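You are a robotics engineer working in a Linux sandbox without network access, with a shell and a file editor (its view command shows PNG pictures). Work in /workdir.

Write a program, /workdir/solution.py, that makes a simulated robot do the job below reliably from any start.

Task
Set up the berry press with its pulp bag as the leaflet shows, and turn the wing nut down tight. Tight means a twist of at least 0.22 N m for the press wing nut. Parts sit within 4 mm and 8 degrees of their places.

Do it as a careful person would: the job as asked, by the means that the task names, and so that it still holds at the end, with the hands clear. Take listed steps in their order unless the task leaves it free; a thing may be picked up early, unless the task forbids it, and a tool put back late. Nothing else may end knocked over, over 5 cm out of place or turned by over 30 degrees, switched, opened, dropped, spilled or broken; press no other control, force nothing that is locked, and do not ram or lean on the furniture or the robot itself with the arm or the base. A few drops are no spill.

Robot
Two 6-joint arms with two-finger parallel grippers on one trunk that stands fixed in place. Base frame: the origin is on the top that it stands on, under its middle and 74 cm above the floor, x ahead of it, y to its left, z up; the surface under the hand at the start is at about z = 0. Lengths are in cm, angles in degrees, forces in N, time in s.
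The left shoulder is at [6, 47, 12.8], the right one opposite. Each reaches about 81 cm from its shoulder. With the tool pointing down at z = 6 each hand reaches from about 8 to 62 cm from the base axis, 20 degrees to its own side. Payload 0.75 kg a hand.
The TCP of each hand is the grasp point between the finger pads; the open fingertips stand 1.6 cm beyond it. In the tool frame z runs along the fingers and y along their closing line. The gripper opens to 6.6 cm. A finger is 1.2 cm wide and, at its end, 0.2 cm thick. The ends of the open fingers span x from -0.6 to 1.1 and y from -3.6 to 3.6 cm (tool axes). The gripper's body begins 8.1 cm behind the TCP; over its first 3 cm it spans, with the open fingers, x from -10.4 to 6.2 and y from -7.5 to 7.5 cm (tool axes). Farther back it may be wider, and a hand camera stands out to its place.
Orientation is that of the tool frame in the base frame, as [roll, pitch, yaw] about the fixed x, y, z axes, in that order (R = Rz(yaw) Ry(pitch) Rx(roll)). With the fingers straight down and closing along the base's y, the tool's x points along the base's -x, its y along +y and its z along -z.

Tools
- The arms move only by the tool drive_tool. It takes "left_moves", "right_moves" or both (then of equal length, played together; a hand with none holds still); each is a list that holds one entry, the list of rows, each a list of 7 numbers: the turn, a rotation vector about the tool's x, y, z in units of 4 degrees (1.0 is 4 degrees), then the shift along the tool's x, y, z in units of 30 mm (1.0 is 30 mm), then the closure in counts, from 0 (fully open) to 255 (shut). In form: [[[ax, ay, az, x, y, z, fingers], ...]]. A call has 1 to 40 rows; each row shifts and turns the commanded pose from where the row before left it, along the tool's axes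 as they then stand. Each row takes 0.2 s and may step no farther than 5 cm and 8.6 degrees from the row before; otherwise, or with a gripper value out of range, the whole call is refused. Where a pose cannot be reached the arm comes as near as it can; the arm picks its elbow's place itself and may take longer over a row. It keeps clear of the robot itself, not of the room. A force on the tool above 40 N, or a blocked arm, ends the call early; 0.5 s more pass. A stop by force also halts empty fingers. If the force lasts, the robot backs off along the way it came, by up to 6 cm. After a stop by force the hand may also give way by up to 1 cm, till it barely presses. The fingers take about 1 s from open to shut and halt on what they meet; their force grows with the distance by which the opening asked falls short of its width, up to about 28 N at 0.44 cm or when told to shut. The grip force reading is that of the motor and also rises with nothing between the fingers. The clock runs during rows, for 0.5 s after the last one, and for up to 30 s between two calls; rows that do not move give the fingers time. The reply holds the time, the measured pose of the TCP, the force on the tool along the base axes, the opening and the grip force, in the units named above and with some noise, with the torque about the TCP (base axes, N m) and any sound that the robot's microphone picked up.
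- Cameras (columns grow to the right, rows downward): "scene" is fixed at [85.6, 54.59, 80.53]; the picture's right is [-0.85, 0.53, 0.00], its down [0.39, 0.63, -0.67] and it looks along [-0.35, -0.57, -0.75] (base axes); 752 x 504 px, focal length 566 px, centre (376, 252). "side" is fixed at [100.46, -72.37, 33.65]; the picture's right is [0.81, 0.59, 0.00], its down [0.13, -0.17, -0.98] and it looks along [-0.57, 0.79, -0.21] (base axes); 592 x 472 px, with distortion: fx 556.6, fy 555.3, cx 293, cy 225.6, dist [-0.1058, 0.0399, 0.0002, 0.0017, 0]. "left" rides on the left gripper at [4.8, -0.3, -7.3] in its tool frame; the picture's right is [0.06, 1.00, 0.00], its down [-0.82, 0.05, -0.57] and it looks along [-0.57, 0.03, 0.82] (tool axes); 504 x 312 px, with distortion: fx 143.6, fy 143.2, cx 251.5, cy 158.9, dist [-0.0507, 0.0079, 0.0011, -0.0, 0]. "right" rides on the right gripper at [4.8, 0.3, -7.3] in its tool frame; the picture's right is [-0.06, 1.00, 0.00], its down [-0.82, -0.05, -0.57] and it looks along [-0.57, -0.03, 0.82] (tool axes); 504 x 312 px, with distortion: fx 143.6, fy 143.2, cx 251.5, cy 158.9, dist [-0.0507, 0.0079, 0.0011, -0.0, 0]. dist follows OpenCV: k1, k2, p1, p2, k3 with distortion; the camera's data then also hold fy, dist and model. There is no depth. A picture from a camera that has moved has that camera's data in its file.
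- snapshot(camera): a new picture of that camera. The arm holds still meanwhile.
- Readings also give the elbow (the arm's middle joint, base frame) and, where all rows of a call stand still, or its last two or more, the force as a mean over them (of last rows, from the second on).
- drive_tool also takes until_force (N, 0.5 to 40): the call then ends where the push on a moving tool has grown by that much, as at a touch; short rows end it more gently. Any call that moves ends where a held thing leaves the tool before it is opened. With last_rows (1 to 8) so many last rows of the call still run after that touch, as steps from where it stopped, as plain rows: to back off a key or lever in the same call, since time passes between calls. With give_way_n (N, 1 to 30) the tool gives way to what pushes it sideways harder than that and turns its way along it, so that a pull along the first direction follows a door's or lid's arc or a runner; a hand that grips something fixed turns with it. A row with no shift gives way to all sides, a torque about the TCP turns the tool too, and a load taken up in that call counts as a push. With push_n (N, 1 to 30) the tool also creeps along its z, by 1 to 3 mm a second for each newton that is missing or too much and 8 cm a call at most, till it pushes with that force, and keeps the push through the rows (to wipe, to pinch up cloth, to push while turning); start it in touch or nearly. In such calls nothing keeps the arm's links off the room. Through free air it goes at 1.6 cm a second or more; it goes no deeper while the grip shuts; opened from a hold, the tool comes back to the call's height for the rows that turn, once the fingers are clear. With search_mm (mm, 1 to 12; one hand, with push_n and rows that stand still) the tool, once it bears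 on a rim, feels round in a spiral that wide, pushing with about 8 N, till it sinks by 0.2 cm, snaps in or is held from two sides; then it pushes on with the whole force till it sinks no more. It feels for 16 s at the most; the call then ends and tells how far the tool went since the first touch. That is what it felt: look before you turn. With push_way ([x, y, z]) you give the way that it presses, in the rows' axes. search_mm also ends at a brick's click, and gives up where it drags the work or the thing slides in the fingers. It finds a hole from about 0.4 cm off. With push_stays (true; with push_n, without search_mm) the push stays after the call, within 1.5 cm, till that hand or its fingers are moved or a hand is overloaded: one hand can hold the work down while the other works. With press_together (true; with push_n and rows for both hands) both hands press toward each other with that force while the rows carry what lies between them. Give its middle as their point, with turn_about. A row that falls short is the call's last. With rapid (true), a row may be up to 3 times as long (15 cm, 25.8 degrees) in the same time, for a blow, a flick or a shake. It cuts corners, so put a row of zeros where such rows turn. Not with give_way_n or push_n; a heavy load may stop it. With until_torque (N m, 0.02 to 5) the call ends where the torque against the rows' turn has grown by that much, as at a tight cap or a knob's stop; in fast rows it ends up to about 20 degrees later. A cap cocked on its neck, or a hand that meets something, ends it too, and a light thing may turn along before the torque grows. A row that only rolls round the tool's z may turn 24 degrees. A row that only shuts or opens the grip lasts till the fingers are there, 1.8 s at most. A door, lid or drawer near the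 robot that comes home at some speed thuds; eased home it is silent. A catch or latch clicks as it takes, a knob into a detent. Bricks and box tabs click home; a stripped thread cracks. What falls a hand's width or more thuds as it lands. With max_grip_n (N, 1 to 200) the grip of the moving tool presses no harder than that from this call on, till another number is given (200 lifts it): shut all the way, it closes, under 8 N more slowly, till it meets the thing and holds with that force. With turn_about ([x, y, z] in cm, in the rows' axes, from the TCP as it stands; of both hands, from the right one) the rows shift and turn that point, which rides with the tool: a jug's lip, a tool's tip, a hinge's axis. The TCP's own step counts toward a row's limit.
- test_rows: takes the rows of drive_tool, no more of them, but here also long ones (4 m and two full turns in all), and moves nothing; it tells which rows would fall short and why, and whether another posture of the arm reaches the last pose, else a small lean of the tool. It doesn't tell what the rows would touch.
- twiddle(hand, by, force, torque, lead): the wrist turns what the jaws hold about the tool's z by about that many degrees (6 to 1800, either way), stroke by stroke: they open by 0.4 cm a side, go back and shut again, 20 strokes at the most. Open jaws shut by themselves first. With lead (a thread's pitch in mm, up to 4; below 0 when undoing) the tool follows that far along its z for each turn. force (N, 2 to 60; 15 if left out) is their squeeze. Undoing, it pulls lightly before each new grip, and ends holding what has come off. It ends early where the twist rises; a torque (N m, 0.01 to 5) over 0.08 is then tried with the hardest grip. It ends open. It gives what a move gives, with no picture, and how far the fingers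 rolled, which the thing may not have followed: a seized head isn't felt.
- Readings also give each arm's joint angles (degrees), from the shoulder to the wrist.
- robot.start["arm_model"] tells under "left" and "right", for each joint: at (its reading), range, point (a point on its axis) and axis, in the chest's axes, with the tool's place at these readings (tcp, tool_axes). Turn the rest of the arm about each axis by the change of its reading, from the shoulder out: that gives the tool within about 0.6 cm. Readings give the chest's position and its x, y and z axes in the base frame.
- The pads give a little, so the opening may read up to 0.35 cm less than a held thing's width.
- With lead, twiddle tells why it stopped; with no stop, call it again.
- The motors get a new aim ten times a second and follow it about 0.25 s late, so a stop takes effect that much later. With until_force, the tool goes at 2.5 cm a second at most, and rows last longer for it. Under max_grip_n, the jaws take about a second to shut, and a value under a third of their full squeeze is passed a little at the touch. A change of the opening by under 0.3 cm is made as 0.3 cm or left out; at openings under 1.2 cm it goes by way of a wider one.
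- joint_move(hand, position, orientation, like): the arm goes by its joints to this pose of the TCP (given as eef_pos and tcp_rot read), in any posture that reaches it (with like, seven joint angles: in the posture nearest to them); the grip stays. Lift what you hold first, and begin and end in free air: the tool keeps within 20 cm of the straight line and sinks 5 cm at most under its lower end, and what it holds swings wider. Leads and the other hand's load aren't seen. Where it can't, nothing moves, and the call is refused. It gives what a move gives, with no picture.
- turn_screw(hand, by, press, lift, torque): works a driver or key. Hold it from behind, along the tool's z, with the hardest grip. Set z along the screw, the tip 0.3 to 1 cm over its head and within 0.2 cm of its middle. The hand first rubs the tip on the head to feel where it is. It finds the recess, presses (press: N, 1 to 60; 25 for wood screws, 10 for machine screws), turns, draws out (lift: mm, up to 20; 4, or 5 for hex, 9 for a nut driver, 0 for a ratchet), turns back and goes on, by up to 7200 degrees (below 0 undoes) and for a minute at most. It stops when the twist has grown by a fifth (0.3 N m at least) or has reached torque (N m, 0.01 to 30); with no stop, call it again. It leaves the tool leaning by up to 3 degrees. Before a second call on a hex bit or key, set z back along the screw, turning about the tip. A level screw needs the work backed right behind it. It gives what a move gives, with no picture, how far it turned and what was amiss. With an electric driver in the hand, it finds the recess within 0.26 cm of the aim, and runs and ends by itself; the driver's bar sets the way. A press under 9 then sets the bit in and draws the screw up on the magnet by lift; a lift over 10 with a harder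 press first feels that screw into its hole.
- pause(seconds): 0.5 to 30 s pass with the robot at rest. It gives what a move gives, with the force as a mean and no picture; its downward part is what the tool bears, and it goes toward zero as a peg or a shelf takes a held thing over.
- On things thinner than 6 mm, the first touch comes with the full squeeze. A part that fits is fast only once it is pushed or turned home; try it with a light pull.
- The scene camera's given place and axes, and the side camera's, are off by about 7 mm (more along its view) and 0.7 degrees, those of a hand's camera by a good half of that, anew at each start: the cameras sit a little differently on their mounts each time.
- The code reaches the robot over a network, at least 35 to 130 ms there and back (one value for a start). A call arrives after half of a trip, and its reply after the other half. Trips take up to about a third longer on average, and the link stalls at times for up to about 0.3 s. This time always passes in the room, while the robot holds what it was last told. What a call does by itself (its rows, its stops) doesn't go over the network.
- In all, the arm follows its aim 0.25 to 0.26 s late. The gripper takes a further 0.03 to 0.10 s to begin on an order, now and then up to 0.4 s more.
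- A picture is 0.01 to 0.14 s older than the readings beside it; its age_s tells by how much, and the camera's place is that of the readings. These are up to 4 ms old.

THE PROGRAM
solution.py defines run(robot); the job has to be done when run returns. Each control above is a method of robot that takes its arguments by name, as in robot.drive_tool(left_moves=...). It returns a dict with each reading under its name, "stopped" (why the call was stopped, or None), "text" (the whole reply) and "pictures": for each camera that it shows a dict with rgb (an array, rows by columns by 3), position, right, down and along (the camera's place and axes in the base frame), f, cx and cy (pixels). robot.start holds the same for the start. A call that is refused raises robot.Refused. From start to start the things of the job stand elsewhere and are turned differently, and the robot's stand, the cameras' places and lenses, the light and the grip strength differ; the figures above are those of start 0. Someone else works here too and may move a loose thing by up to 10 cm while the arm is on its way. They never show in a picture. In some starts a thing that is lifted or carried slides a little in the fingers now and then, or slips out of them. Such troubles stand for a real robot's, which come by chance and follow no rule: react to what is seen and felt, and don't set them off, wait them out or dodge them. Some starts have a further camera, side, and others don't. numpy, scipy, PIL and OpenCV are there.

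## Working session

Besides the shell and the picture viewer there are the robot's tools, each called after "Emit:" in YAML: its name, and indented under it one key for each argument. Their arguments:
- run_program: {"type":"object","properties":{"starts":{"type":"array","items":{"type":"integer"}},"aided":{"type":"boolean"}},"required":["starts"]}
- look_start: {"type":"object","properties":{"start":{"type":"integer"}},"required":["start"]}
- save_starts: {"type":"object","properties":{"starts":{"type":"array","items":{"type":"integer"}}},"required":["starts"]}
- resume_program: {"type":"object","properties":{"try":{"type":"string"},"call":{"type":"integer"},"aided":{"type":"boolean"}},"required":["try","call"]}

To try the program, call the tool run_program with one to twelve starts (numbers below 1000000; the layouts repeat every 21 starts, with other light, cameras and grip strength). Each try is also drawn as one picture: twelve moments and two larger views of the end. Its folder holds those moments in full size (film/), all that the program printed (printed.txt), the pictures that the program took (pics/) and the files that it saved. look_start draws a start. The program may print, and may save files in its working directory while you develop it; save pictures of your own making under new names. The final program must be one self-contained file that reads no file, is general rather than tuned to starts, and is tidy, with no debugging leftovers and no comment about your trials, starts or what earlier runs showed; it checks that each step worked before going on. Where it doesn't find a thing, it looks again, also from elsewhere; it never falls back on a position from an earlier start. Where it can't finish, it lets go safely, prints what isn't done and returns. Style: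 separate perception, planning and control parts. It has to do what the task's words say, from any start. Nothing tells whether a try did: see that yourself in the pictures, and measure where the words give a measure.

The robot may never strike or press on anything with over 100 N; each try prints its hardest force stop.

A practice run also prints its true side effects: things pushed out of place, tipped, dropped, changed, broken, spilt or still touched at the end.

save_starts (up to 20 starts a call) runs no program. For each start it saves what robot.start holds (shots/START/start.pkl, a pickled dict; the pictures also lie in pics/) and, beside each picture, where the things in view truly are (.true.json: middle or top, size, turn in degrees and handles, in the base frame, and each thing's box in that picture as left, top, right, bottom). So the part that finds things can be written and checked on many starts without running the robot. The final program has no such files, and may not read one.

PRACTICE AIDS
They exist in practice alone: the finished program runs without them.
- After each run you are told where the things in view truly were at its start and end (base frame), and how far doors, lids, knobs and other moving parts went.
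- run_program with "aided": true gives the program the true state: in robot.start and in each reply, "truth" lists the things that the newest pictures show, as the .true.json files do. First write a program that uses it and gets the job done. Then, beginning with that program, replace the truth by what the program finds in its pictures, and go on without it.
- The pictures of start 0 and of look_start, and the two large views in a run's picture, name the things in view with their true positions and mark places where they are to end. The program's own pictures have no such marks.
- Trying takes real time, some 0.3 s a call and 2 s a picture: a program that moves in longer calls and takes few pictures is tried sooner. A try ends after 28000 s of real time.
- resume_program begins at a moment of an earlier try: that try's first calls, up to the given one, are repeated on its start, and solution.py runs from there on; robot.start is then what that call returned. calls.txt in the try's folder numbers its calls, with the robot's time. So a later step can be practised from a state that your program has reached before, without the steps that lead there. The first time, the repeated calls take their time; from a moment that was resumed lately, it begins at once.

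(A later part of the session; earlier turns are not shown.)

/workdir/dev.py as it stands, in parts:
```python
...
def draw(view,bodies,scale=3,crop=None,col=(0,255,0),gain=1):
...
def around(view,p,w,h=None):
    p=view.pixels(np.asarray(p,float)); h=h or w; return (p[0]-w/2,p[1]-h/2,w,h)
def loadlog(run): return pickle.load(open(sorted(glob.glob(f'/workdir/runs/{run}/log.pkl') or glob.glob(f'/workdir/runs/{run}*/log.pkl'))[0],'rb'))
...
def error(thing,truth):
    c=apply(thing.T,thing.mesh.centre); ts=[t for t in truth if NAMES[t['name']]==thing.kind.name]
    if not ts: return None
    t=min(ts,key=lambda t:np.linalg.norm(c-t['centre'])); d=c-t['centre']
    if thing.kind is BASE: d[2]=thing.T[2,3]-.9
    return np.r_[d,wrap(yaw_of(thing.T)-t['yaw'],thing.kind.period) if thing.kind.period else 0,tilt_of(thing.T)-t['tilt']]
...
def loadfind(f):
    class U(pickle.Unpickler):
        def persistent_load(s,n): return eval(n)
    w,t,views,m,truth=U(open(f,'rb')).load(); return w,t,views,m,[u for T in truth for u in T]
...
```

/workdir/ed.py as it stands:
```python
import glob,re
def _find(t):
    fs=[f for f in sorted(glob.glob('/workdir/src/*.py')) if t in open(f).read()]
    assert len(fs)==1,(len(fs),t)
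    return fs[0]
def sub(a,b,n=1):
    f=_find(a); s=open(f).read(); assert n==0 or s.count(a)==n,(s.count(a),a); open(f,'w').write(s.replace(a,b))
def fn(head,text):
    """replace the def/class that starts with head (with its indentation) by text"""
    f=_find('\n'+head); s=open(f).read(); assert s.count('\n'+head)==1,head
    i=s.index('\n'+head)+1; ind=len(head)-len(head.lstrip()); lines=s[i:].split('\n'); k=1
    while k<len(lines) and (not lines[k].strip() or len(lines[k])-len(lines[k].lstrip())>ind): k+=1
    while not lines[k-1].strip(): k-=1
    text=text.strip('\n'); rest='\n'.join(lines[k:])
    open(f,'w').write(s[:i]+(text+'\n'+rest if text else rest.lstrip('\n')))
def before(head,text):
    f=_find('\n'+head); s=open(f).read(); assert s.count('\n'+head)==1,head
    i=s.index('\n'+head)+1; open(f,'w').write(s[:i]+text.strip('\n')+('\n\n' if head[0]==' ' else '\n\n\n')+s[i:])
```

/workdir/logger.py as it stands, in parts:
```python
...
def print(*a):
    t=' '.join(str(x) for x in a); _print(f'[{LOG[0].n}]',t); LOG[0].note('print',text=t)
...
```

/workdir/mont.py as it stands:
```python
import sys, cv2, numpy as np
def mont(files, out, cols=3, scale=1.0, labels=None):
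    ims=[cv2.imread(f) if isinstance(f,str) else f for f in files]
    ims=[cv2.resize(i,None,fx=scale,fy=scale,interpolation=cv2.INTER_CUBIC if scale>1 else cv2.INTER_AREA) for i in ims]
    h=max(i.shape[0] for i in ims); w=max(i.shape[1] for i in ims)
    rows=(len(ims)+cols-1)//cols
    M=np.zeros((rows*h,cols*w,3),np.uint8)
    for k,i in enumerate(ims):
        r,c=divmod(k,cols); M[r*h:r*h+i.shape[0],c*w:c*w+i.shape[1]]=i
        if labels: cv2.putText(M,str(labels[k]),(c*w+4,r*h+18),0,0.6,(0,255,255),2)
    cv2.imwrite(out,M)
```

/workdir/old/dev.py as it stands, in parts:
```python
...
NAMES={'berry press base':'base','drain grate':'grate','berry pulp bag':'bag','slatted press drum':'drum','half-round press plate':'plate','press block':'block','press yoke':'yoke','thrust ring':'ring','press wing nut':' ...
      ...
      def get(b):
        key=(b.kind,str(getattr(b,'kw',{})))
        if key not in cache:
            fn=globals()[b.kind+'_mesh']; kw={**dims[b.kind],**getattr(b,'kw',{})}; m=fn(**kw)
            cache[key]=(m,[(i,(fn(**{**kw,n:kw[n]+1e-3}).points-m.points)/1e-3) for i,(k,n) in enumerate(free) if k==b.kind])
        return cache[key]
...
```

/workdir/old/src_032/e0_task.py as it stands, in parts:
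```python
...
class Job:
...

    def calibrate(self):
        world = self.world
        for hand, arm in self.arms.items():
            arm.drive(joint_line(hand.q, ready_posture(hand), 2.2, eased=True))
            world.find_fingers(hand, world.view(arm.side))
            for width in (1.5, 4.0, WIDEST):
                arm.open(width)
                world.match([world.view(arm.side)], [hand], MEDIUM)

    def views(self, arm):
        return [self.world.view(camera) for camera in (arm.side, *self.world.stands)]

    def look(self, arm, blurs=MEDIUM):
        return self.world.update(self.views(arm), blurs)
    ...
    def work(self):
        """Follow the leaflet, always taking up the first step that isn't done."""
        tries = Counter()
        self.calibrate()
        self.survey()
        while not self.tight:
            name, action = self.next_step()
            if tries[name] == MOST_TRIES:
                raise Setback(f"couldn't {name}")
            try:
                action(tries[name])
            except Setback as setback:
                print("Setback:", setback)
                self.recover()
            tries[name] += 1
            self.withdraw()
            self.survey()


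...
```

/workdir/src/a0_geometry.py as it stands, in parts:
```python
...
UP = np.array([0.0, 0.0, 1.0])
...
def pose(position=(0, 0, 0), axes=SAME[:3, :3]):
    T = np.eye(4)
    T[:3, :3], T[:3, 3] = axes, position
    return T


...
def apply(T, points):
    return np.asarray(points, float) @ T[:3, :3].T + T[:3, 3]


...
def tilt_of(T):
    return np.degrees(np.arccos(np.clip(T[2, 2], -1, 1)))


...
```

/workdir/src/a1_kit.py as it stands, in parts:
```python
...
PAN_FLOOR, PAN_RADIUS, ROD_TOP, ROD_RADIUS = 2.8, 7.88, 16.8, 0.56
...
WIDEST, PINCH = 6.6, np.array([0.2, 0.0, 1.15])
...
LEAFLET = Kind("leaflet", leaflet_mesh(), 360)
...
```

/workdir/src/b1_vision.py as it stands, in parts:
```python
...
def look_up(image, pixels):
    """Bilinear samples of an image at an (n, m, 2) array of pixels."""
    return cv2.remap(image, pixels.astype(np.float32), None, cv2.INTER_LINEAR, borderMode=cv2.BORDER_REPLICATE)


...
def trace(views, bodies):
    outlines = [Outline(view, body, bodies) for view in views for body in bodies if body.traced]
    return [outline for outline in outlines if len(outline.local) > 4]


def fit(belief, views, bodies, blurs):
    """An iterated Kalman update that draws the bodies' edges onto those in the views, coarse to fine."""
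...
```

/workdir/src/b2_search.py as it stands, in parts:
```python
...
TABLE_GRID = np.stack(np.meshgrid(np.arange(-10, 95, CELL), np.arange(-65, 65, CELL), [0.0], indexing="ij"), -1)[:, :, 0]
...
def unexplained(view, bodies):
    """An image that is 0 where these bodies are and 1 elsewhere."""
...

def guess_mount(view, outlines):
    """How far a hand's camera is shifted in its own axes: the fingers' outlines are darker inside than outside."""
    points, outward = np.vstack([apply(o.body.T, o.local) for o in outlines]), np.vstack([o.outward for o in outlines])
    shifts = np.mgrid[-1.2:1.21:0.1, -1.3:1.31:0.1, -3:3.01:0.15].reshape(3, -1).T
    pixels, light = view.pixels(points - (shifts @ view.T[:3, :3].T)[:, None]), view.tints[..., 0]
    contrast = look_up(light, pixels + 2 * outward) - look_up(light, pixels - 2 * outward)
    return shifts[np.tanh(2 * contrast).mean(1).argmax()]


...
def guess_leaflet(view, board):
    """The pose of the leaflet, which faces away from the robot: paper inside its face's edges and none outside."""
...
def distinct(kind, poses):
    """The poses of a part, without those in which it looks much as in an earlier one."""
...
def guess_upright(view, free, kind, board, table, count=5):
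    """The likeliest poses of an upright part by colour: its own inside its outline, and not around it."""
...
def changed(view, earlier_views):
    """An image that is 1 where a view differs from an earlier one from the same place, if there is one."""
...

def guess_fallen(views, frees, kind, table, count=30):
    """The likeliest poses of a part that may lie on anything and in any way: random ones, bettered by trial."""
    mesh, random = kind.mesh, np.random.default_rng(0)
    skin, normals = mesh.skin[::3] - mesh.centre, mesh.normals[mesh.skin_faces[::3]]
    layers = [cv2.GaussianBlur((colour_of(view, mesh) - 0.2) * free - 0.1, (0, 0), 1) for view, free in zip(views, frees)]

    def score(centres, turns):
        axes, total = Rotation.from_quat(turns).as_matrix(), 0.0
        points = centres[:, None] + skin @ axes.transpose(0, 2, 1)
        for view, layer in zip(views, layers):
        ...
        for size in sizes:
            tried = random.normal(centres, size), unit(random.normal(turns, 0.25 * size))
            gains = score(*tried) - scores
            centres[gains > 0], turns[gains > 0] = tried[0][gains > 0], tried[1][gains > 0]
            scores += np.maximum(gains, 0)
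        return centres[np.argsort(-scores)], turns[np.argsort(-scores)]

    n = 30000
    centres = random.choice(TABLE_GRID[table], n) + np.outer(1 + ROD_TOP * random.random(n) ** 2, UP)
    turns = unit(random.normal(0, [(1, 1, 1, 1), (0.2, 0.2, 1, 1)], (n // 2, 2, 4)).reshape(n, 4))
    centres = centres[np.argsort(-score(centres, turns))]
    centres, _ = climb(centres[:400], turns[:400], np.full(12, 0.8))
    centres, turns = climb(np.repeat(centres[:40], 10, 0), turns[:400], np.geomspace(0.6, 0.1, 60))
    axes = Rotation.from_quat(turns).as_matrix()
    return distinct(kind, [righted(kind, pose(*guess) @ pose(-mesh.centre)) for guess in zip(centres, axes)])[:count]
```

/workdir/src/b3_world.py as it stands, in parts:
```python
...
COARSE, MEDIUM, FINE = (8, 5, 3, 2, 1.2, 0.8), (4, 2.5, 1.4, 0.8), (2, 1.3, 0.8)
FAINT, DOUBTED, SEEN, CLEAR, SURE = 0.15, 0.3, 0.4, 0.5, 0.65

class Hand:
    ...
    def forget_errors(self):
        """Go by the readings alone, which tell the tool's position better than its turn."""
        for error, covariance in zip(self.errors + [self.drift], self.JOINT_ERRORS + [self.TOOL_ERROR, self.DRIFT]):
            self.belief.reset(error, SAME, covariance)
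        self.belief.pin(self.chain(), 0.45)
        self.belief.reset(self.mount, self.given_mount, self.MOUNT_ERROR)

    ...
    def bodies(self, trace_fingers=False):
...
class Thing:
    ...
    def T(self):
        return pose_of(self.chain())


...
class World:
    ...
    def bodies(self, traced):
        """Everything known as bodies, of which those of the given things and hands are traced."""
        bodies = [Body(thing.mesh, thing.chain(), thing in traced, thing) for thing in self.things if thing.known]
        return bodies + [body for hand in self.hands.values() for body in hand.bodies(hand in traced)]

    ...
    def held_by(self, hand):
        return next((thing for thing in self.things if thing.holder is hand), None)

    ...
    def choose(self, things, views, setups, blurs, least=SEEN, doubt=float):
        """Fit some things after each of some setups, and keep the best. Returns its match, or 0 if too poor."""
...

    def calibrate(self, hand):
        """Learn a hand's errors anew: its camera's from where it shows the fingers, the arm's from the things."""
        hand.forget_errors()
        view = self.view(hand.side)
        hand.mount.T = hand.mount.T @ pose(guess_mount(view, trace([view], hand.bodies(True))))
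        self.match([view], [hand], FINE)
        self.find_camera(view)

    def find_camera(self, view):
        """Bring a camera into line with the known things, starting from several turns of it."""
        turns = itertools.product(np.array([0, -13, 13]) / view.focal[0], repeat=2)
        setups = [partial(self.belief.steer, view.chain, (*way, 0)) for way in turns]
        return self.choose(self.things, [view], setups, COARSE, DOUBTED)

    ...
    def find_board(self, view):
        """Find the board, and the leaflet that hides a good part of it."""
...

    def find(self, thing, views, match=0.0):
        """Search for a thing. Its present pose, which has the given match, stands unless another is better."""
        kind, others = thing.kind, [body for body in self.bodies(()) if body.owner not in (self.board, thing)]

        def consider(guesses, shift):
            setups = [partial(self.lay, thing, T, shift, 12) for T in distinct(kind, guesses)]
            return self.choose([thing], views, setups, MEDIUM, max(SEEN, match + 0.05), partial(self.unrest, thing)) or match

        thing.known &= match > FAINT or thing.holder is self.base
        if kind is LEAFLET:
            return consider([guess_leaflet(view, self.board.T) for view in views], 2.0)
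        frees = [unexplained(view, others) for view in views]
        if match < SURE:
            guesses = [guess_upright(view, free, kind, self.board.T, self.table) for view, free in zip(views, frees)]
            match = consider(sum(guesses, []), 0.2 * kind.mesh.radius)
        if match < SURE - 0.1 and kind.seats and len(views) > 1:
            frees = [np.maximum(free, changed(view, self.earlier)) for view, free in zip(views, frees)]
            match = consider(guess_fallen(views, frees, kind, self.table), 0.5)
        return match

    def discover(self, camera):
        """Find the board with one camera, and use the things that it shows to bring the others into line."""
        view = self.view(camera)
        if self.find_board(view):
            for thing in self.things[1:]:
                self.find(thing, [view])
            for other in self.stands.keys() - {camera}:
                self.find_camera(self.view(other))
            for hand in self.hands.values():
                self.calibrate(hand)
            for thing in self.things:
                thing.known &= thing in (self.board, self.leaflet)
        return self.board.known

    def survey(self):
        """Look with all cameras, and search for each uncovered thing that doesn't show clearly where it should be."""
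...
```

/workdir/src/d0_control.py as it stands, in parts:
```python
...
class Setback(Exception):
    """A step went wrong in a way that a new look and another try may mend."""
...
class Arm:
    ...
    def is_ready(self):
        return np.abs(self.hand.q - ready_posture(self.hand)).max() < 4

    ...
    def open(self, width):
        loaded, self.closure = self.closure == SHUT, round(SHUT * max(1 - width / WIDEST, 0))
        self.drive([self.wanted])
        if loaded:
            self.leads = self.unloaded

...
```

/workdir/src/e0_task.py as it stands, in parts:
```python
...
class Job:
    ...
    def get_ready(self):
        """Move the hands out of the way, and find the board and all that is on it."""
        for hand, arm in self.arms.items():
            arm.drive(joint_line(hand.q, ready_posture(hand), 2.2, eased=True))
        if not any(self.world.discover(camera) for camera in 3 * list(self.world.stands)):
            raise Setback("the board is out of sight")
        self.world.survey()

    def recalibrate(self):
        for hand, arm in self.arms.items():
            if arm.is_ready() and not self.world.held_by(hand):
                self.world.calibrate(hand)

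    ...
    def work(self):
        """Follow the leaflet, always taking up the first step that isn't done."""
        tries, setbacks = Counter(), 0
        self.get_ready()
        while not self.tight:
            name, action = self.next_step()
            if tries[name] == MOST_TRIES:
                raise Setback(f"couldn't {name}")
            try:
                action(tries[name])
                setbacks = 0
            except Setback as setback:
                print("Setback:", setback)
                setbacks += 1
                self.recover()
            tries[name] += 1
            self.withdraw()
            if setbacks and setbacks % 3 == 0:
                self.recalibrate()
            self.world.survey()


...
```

View /workdir/tmp/a.png

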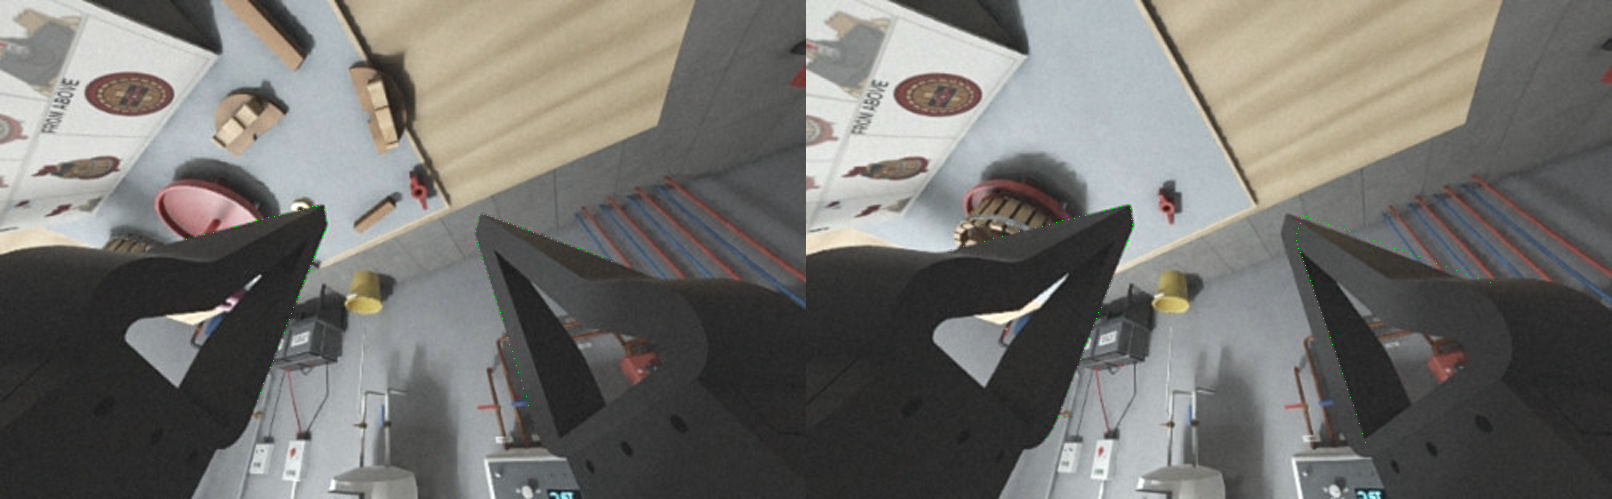

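```bash
cd /workdir && export OMP_NUM_THREADS=1 OPENBLAS_NUM_THREADS=1; ls runs/039_start117 | grep -v "^find"; python - <<'EOF'
import sys; sys.path.insert(0,'/workdir')
from dev import *
import re
for run in ('039_start117','039_start118','039_start120','037_start107'):
    print(run,[(d['n'],re.findall(r'(?:sound|hear)[^\n]{0,60}',d['text'])) for name,k,d in loadlog(run) if name!='note' and re.search('sound|hear',d.get('text',''))])
for name,k,d in loadlog('039_start117'):
    if name=='snapshot' and 948<d['n']<975 and k['camera']=='scene': print(d['n'],[(NAMES[u['name']],u['centre'],u['tilt']) for u in d['truth'] if NAMES[u['name']] in('base','yoke','nut')])
EOF
python show.py 039_start121 632:sc,632:si 1 0; cp tmp/a.png tmp/b.png; cat > /tmp/a.py <<'EOF'
import sys; sys.path.insert(0,'/workdir')
from dev import *
ims=[]
for f in ('039_start121/find_635_yoke','039_start122/find_675_ring'):
    w,t,views,m,truth=loadfind(f'runs/{f}.pkl')
    for v in views[:3]: ims.append(draw(v,w.bodies(w.things[1:]),4,around(v,w.base.T[:3,3]+12*UP,110)))
mont(ims,'tmp/a.png',3)
EOF
python /tmp/a.py
```

```text
calls.txt
film
film.png
log.pkl
pics
printed.txt
solution.py
039_start117 [(621, ['heard: thud']), (711, ['heard: thud']), (801, ['heard: thud'])]
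039_start118 [(634, ['heard: thud'])]
039_start120 [(602, ['heard: thud']), (700, ['heard: thud'])]
037_start107 [(765, ['heard: thud'])]
950 [('base', [42.6, -2.6, 9.3], 0), ('yoke', [42.6, -2.5, 13.6], 0), ('nut', [42.5, -2.4, 18.8], 5)]
959 [('base', [41.8, -1.9, 9.3], 0), ('yoke', [41.8, -1.9, 13.6], 0), ('nut', [32.8, 5.7, 2.3], 0)]
971 [('base', [41.4, -1.4, 9.3], 0), ('yoke', [41.3, -1.3, 13.6], 0), ('nut', [32.8, 5.7, 2.3], 0)]
```

View /workdir/tmp/a.png

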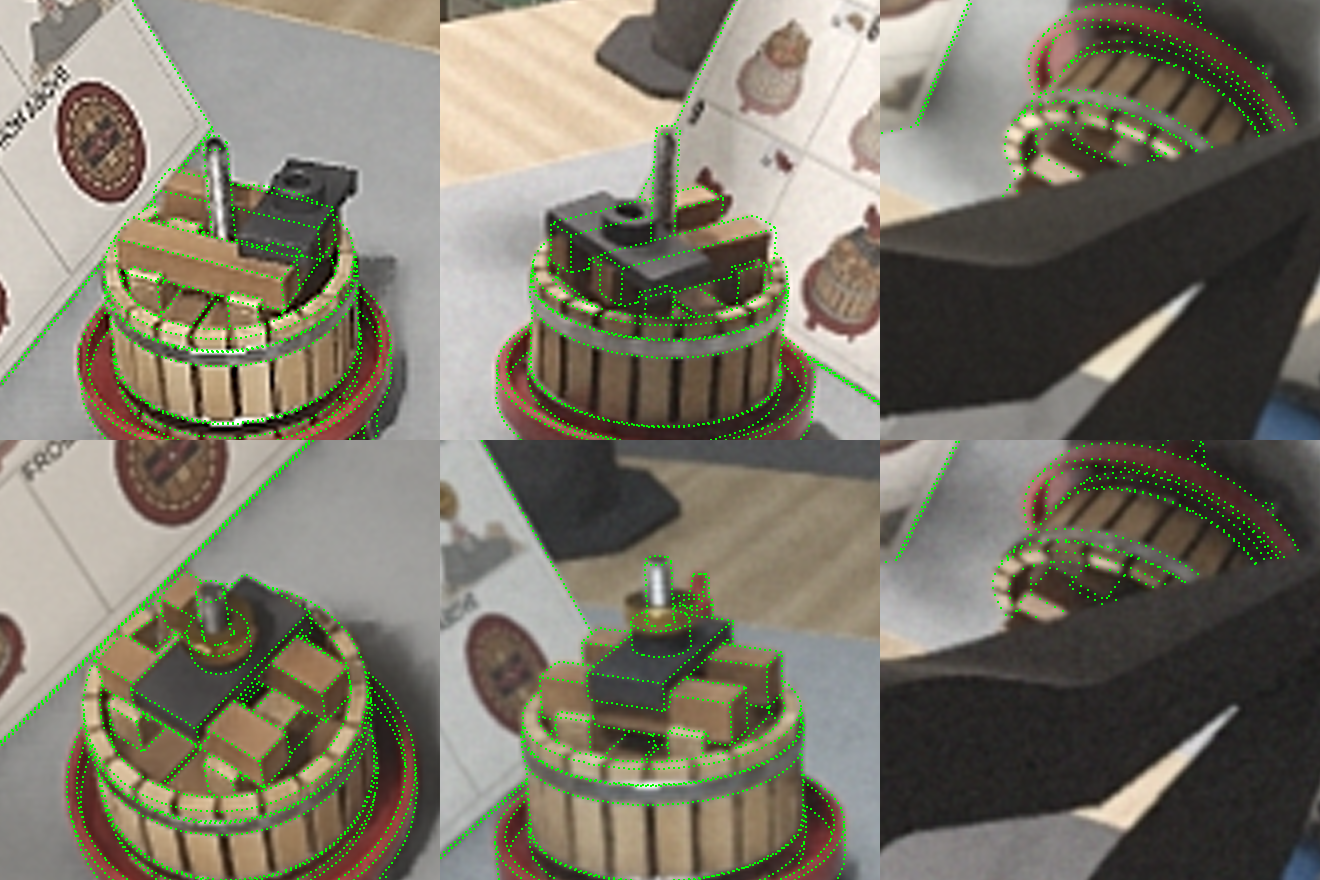

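```bash
cd /workdir && export OMP_NUM_THREADS=1 OPENBLAS_NUM_THREADS=1; cp -r src old/src_039; cat > /tmp/e.py <<'EOF'
import sys; sys.path.insert(0,'/workdir')
from ed import *
fn('def guess_mount(','''
def guess_mount(outlines):
    """How far a hand's camera is shifted in its own axes: the fingers' outlines are darker inside than outside."""
    shifts, score = np.mgrid[-1.2:1.21:0.1, -1.3:1.31:0.1, -3:3.01:0.15].reshape(3, -1).T, 0.0
    for outline in outlines:
        view, light = outline.view, outline.view.tints[..., 0]
        pixels = view.pixels(apply(outline.body.T, outline.local) - (shifts @ view.T[:3, :3].T)[:, None])
        contrast = look_up(light, pixels + 2 * outline.outward) - look_up(light, pixels - 2 * outline.outward)
        score += np.tanh(3 * contrast).mean(1)
    return shifts[score.argmax()]
''')
fn('    def calibrate(self, hand):','''
    def find_mount(self, hand, shots):
        """Find how a hand's camera sits, from views of the fingers, each given with the hand's bodies at the time."""
        outlines = [outline for view, bodies in shots for outline in trace([view], bodies)]
        hand.mount.T = hand.mount.T @ pose(guess_mount(outlines))
        for view, bodies in shots:
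            fit(self.belief, [view], bodies, FINE)
''')
fn('    def discover(self, camera):','''
    def discover(self, camera):
        """Find the board with one camera, and use the things that it shows to bring the other stands into line."""
        view = self.view(camera)
        if self.find_board(view):
            for thing in self.things[1:]:
                self.find(thing, [view])
            for other in self.stands.keys() - {camera}:
                self.find_camera(self.view(other))
        return self.board.known

    def forget_parts(self):
        for thing in self.things:
            thing.known &= thing in (self.board, self.leaflet)
''')
sub('''            raise Setback("the board is out of sight")
''','''            raise Setback("the board is out of sight")
        self.calibrate()
        self.world.forget_parts()
''')
fn('    def recalibrate(self):','''
    def calibrate(self):
        """Learn the errors of each waiting hand anew: its camera's from the fingers, the arm's from the things."""
        for hand, arm in self.arms.items():
            if arm.is_ready() and not self.world.held_by(hand):
                hand.forget_errors()
                shots = []
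                for opening in (1.6, 4.0, WIDEST):
                    arm.open(opening)
                    shots.insert(0, (self.world.view(arm.side), hand.bodies(True)))
                self.world.find_mount(hand, shots)
                self.world.find_camera(shots[0][0])
''')
sub('self.recalibrate()','self.calibrate()')
sub('def guess_fallen(views, frees, kind, table, count=30):','def guess_fallen(views, frees, kind, spots, count=20):')
sub('''    centres = random.choice(TABLE_GRID[table], n) + np.outer(1 + ROD_TOP * random.random(n) ** 2, UP)''','''    centres = random.choice(spots, n) + np.outer(1 + ROD_TOP * random.random(n) ** 2, UP)''')
sub('"""The likeliest poses of a part that may lie on anything and in any way: random ones, bettered by trial."""','"""The likeliest poses of a part over some spots, on anything and in any way: random ones, bettered by trial."""')
fn('    def find(self, thing, views','''
    def find(self, thing, views, match=0.0):
        """Search for a thing. Its present pose, which has the given match, stands unless another is better."""
        kind, others = thing.kind, [body for body in self.bodies(()) if body.owner not in (self.board, thing)]
        least = CLEAR if thing.holder is self.base else SEEN
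        below = np.linalg.norm(TABLE_GRID[..., :2] - thing.T[:2, 3], axis=-1) < 7

        def consider(guesses, shift):
            setups = [partial(self.lay, thing, T, shift, 12) for T in distinct(kind, guesses)]
            better = self.choose([thing], views, setups, MEDIUM, max(least, match + 0.05), partial(self.unrest, thing))
            return better or match

        thing.known &= match > FAINT or thing.holder is self.base
        if kind is LEAFLET:
            return consider([guess_leaflet(view, self.board.T) for view in views], 2.0)
        frees = [unexplained(view, others) for view in views]
        guesses = [guess_upright(view, free, kind, self.board.T, self.table) for view, free in zip(views, frees)]
        match = consider(sum(guesses, []), 0.2 * kind.mesh.radius)
        if match < SURE and kind.seats and len(views) > 1:
            frees = [np.maximum(free, changed(view, self.earlier)) for view, free in zip(views, frees)]
            guesses = [guess_fallen(views, frees, kind, TABLE_GRID[cells]) for cells in (below, self.table)]
            match = consider(sum(guesses, [self.base.T @ seat for seat in kind.seats]), 0.5)
        return match
''')
sub('0.15, 0.3, 0.4, 0.5, 0.65','0.15, 0.3, 0.4, 0.5, 0.55')
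EOF
python /tmp/e.py; grep -n "SURE" src/*.py; cat > t16.py <<'EOF'
"""t16.py globs: rerun dumped searches"""
from dev import *
for g in sys.argv[1:]:
  for f in sorted(glob.glob(f'runs/{g}.pkl')):
    try: w,t,views,m,truth=loadfind(f)
    except Exception as e: print(f,'load',repr(e)[:50]); continue
    if m>0 and 'yoke' not in f: continue
    t0=time.time(); r=w.find(t,views,m); e=error(t,truth)
    print(f[5:-4],f'{time.time()-t0:.0f}s {m:.2f}->{r:.2f}',t.known,'err',None if e is None else round(np.linalg.norm(e[:3]),1),'tilt',round(tilt_of(t.T)),flush=True)
EOF
(python t16.py "039_start121/find_6[34]*yoke" "039_start122/find_6[78]*" > tmp/o1.txt 2>&1 & python t16.py "039_start11*/find_*" "037*/find_*" > tmp/o2.txt 2>&1; wait); cat tmp/o1.txt tmp/o2.txt
```

```text
src/b3_world.py:8:FAINT, DOUBTED, SEEN, CLEAR, SURE = 0.15, 0.3, 0.4, 0.5, 0.55
src/b3_world.py:280:        if match < SURE and kind.seats and len(views) > 1:
039_start121/find_635_yoke 9s 0.00->0.74 True err 0.4 tilt 6
039_start121/find_640_yoke 8s 0.00->0.69 True err 0.4 tilt 6
039_start121/find_647_yoke 7s 0.00->0.60 True err 0.4 tilt 6
039_start122/find_675_ring 6s 0.00->0.58 True err 0.9 tilt 1
039_start122/find_675_yoke 8s 0.35->0.35 True err 0.9 tilt 0
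039_start122/find_680_ring 6s 0.00->0.61 True err 0.9 tilt 0
039_start122/find_680_yoke 7s 0.33->0.33 True err 0.9 tilt 0
039_start122/find_687_ring 6s 0.00->0.45 True err 0.9 tilt 2
039_start122/find_687_yoke 7s 0.25->0.25 True err 0.9 tilt 0
039_start117/find_632_yoke 1s 0.00->0.78 True err 0.2 tilt 0
039_start117/find_722_ring 0s 0.00->0.76 True err 0.3 tilt 0
039_start117/find_812_nut 1s 0.00->0.74 True err 0.4 tilt 0
039_start117/find_836_nut 1s 0.00->0.73 True err 0.3 tilt 0
039_start117/find_860_nut 1s 0.00->0.74 True err 0.3 tilt 0
039_start117/find_974_nut 1s 0.00->0.70 True err 0.2 tilt 0
039_start118/find_610_ring 5s 0.00->0.64 True err 0.4 tilt 2
039_start118/find_645_nut 7s 0.00->0.77 True err 0.4 tilt 91
039_start119/find_556_yoke 2s 0.00->0.76 True err 0.4 tilt 0
039_start119/find_652_ring 0s 0.00->0.74 True err 0.4 tilt 0
039_start119/find_741_nut 7s 0.00->0.71 True err 0.4 tilt 86
037_start101/find_204_drum 8s 0.00->0.57 True err 0.8 tilt 90
037_start101/find_334_plate 3s 0.00->0.72 True err 0.7 tilt 0
037_start107/find_775_nut 7s 0.00->0.50 True err 0.4 tilt 93
```

```bash
cd /workdir && ls && wc -l src/* && cat build.py && cat logger.py
```

```text
build.py
ck.py
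cl.py
dev.py
dr.py
ed.py
el.py
ex10.py
ex11.py
ex12.py
exlib.py
gw.py
jq.py
logger.py
mont.py
mt.py
mv.py
old
pics
raw.py
runs
shots
show.py
sl.py
solution.py
src
start0
t1.py
t10.py
t11.py
t12.py
t13.py
t14.py
t15.py
t16.py
t2.py
t3.py
t4.py
t5.py
t6.py
t7.py
t8.py
t9.py
tl.py
tmp
tq.py
tr.py
xlib.py
   280 src/a0_geometry.py
   142 src/a1_kit.py
    84 src/b0_belief.py
   228 src/b1_vision.py
   210 src/b2_search.py
   309 src/b3_world.py
   410 src/c0_planning.py
   155 src/d0_control.py
   339 src/e0_task.py
  2157 total
import sys,glob
s=''.join(open(f).read() for f in sorted(glob.glob('src/*.py')))
if 'final' not in sys.argv:
    for f in sys.argv[1:]: s+='\n\n'+open(f).read()
    s+=open('logger.py').read()
compile(s,'solution.py','exec'); open('solution.py','w').write(s)


class Logged:
    """Development only: records every call and reply."""
    def __init__(s,robot):
        s._r=robot; s.start=robot.start; s.Refused=robot.Refused; s._log=[]; s.n=-1; s.truth=[]; s._add('start',{},robot.start)
    def _add(s,name,k,r):
        d={a:b for a,b in r.items() if a not in('pictures','text')}; s.n+=1; d['n']=s.n
        if r.get('stopped') or 'out of reach' in str(r.get('text')) or 'sound' in str(r.get('text')) or 'hear' in str(r.get('text')): d['text']=r['text']
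        if r.get('truth'): s.truth=r['truth']
        if name not in('snapshot','start'): d.pop('truth',None)
        d['pictures']={c:{a:(b if a!='rgb' else cv2.imencode('.jpg',b,[cv2.IMWRITE_JPEG_QUALITY,90,cv2.IMWRITE_JPEG_SAMPLING_FACTOR,cv2.IMWRITE_JPEG_SAMPLING_FACTOR_444])[1]) for a,b in p.items()} for c,p in r.get('pictures',{}).items()}
        s._log.append((name,k,d))
    def note(s,tag,**k): s._log.append(('note',tag,dict(k,n=s.n)))
    def __getattr__(s,name):
        def call(**k):
            r=getattr(s._r,name)(**k); s._add(name,k,r); return r
        return call
    def save(s):
        import pickle
        pickle.dump(s._log,open('log.pkl','wb'))
_run=run; _print=print; LOG=[None]
def print(*a):
    t=' '.join(str(x) for x in a); _print(f'[{LOG[0].n}]',t); LOG[0].note('print',text=t)
def say(*a): LOG[0].note('print',text=' '.join(str(x) for x in a))
def _hook(cls,name,after=None,before=None):
    f=getattr(cls,name)
    def g(self,*a,**k):
        if before: before(self,*a,**k)
        r=f(self,*a,**k)
        if after: after(self,r,*a,**k)
        return r
    setattr(cls,name,g)
def _view(w,v,camera): v.n=LOG[0].n; v.camera=camera
def _update(w,m,views,*a,**k):
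    LOG[0].note('look',views=[(v.n,v.camera,v.T) for v in views],things=[(t.T,t.known,getattr(t.holder,'side',None),m.get(t)) for t in w.things],hands={s:(h.tool(),h.width) for s,h in w.hands.items()})
def _drive(a,r,*x,**k):
    LOG[0].note('drive',side=a.side,want=a.hand.tool(a.wanted),tool=a.hand.tool(),leads=a.leads.copy(),held=[t.T for t in a.world.things if t.holder is a.hand])
_hook(World,'view',_view); _hook(World,'update',_update); _hook(Arm,'drive',_drive)
for _n in [n for n in vars(Job) if n in ('grasp','carry','survey','recover','release','lower','tighten')]:
    _hook(Job,_n,before=lambda s,*a,_n=_n,**k: say(_n,*[x.kind.name for x in a[:2] if isinstance(x,Thing)],*[f'{x.thing.kind.name} {x.hand.side} cost {x.cost:.1f} skew {x.skew} {x.support.kind.name}{" AIR"*bool(x.sequel)} lean {180-tilt_of(x.target@x.grip.tool):.0f}' for x in a if isinstance(x,Transfer)]))
_hook(Job,'stroke',lambda j,r,*a: say('stroke',round(r,2),'z',round(apply(inv(j.world.base.T),a[1].nut.T[:3,3])[2],2)))
def run(robot):
    np.set_printoptions(precision=2,suppress=True,linewidth=190,legacy='1.25')
    LOG[0]=robot=Logged(robot)
    try: _run(robot)
    except Exception as e:
        import traceback
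        print('CRASH',repr(e)[:300],[f'{f.name}:{f.lineno}' for f in traceback.extract_tb(e.__traceback__) if f.name!='g'][-5:])
    finally: robot.save()
def _find0(w,t,*a): t._was=(t.T,t.known)
def _find1(w,r,t,views,m=0):
    d=gap_between(t._was[0],t.T)
    if len(views)>1 and np.any(t._was[0]!=SAME) and LOG[0].n>14: (print if d[0]>1.5 or not t.known else say)(' find',t.kind.name,t.known,f'was {m:.2f} moved {d[0]:.1f}',np.round(apply(inv(w.base.T),t.T[:3,3]),1),'tilt',round(tilt_of(t.T)))
_hook(World,'find',_find1,_find0)
def _dump(w,t,views,m=0):
    import pickle
    if len(views)<2 or LOG[0].n<=14 or len(DUMPS)>14: return
    K={id(k):n for n,k in globals().items() if isinstance(k,Kind)}; K.update({id(k.mesh):n+'.mesh' for n,k in globals().items() if isinstance(k,Kind)}); K[id(w.robot)]='None'
    K.update({id(k):n for n,k in globals().items() if n in('World','Thing','Hand','Belief','Unknown','View','Linkage')})
    class P(pickle.Pickler):
        def persistent_id(s,o): return K.get(id(o))
    DUMPS.append(1); P(open(f'find_{LOG[0].n}_{t.kind.name}.pkl','wb')).dump((w,t,views,m,[d['truth'] for _,k,d in LOG[0]._log[-12:] if d.get('truth')]))
DUMPS=[]; _hook(World,'find',before=_dump)
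def _find2(w,r,t,views,m=0):
    us=[u for _,k,d in LOG[0]._log[-12:] for u in d.get('truth') or [] if t.kind.name in u['name']]
    if us and len(views)>1 and t.kind.seats and (m<.3 and LOG[0].n>14 or r<.45):
        c=apply(t.T,t.mesh.centre); u=min(us,key=lambda u:np.linalg.norm(c-u['centre'])); print(f"    match {r:.2f} err {np.linalg.norm(c-u['centre']):.1f} true tilt {u['tilt']} z {u['centre'][2]}")
_hook(World,'find',_find2)
```

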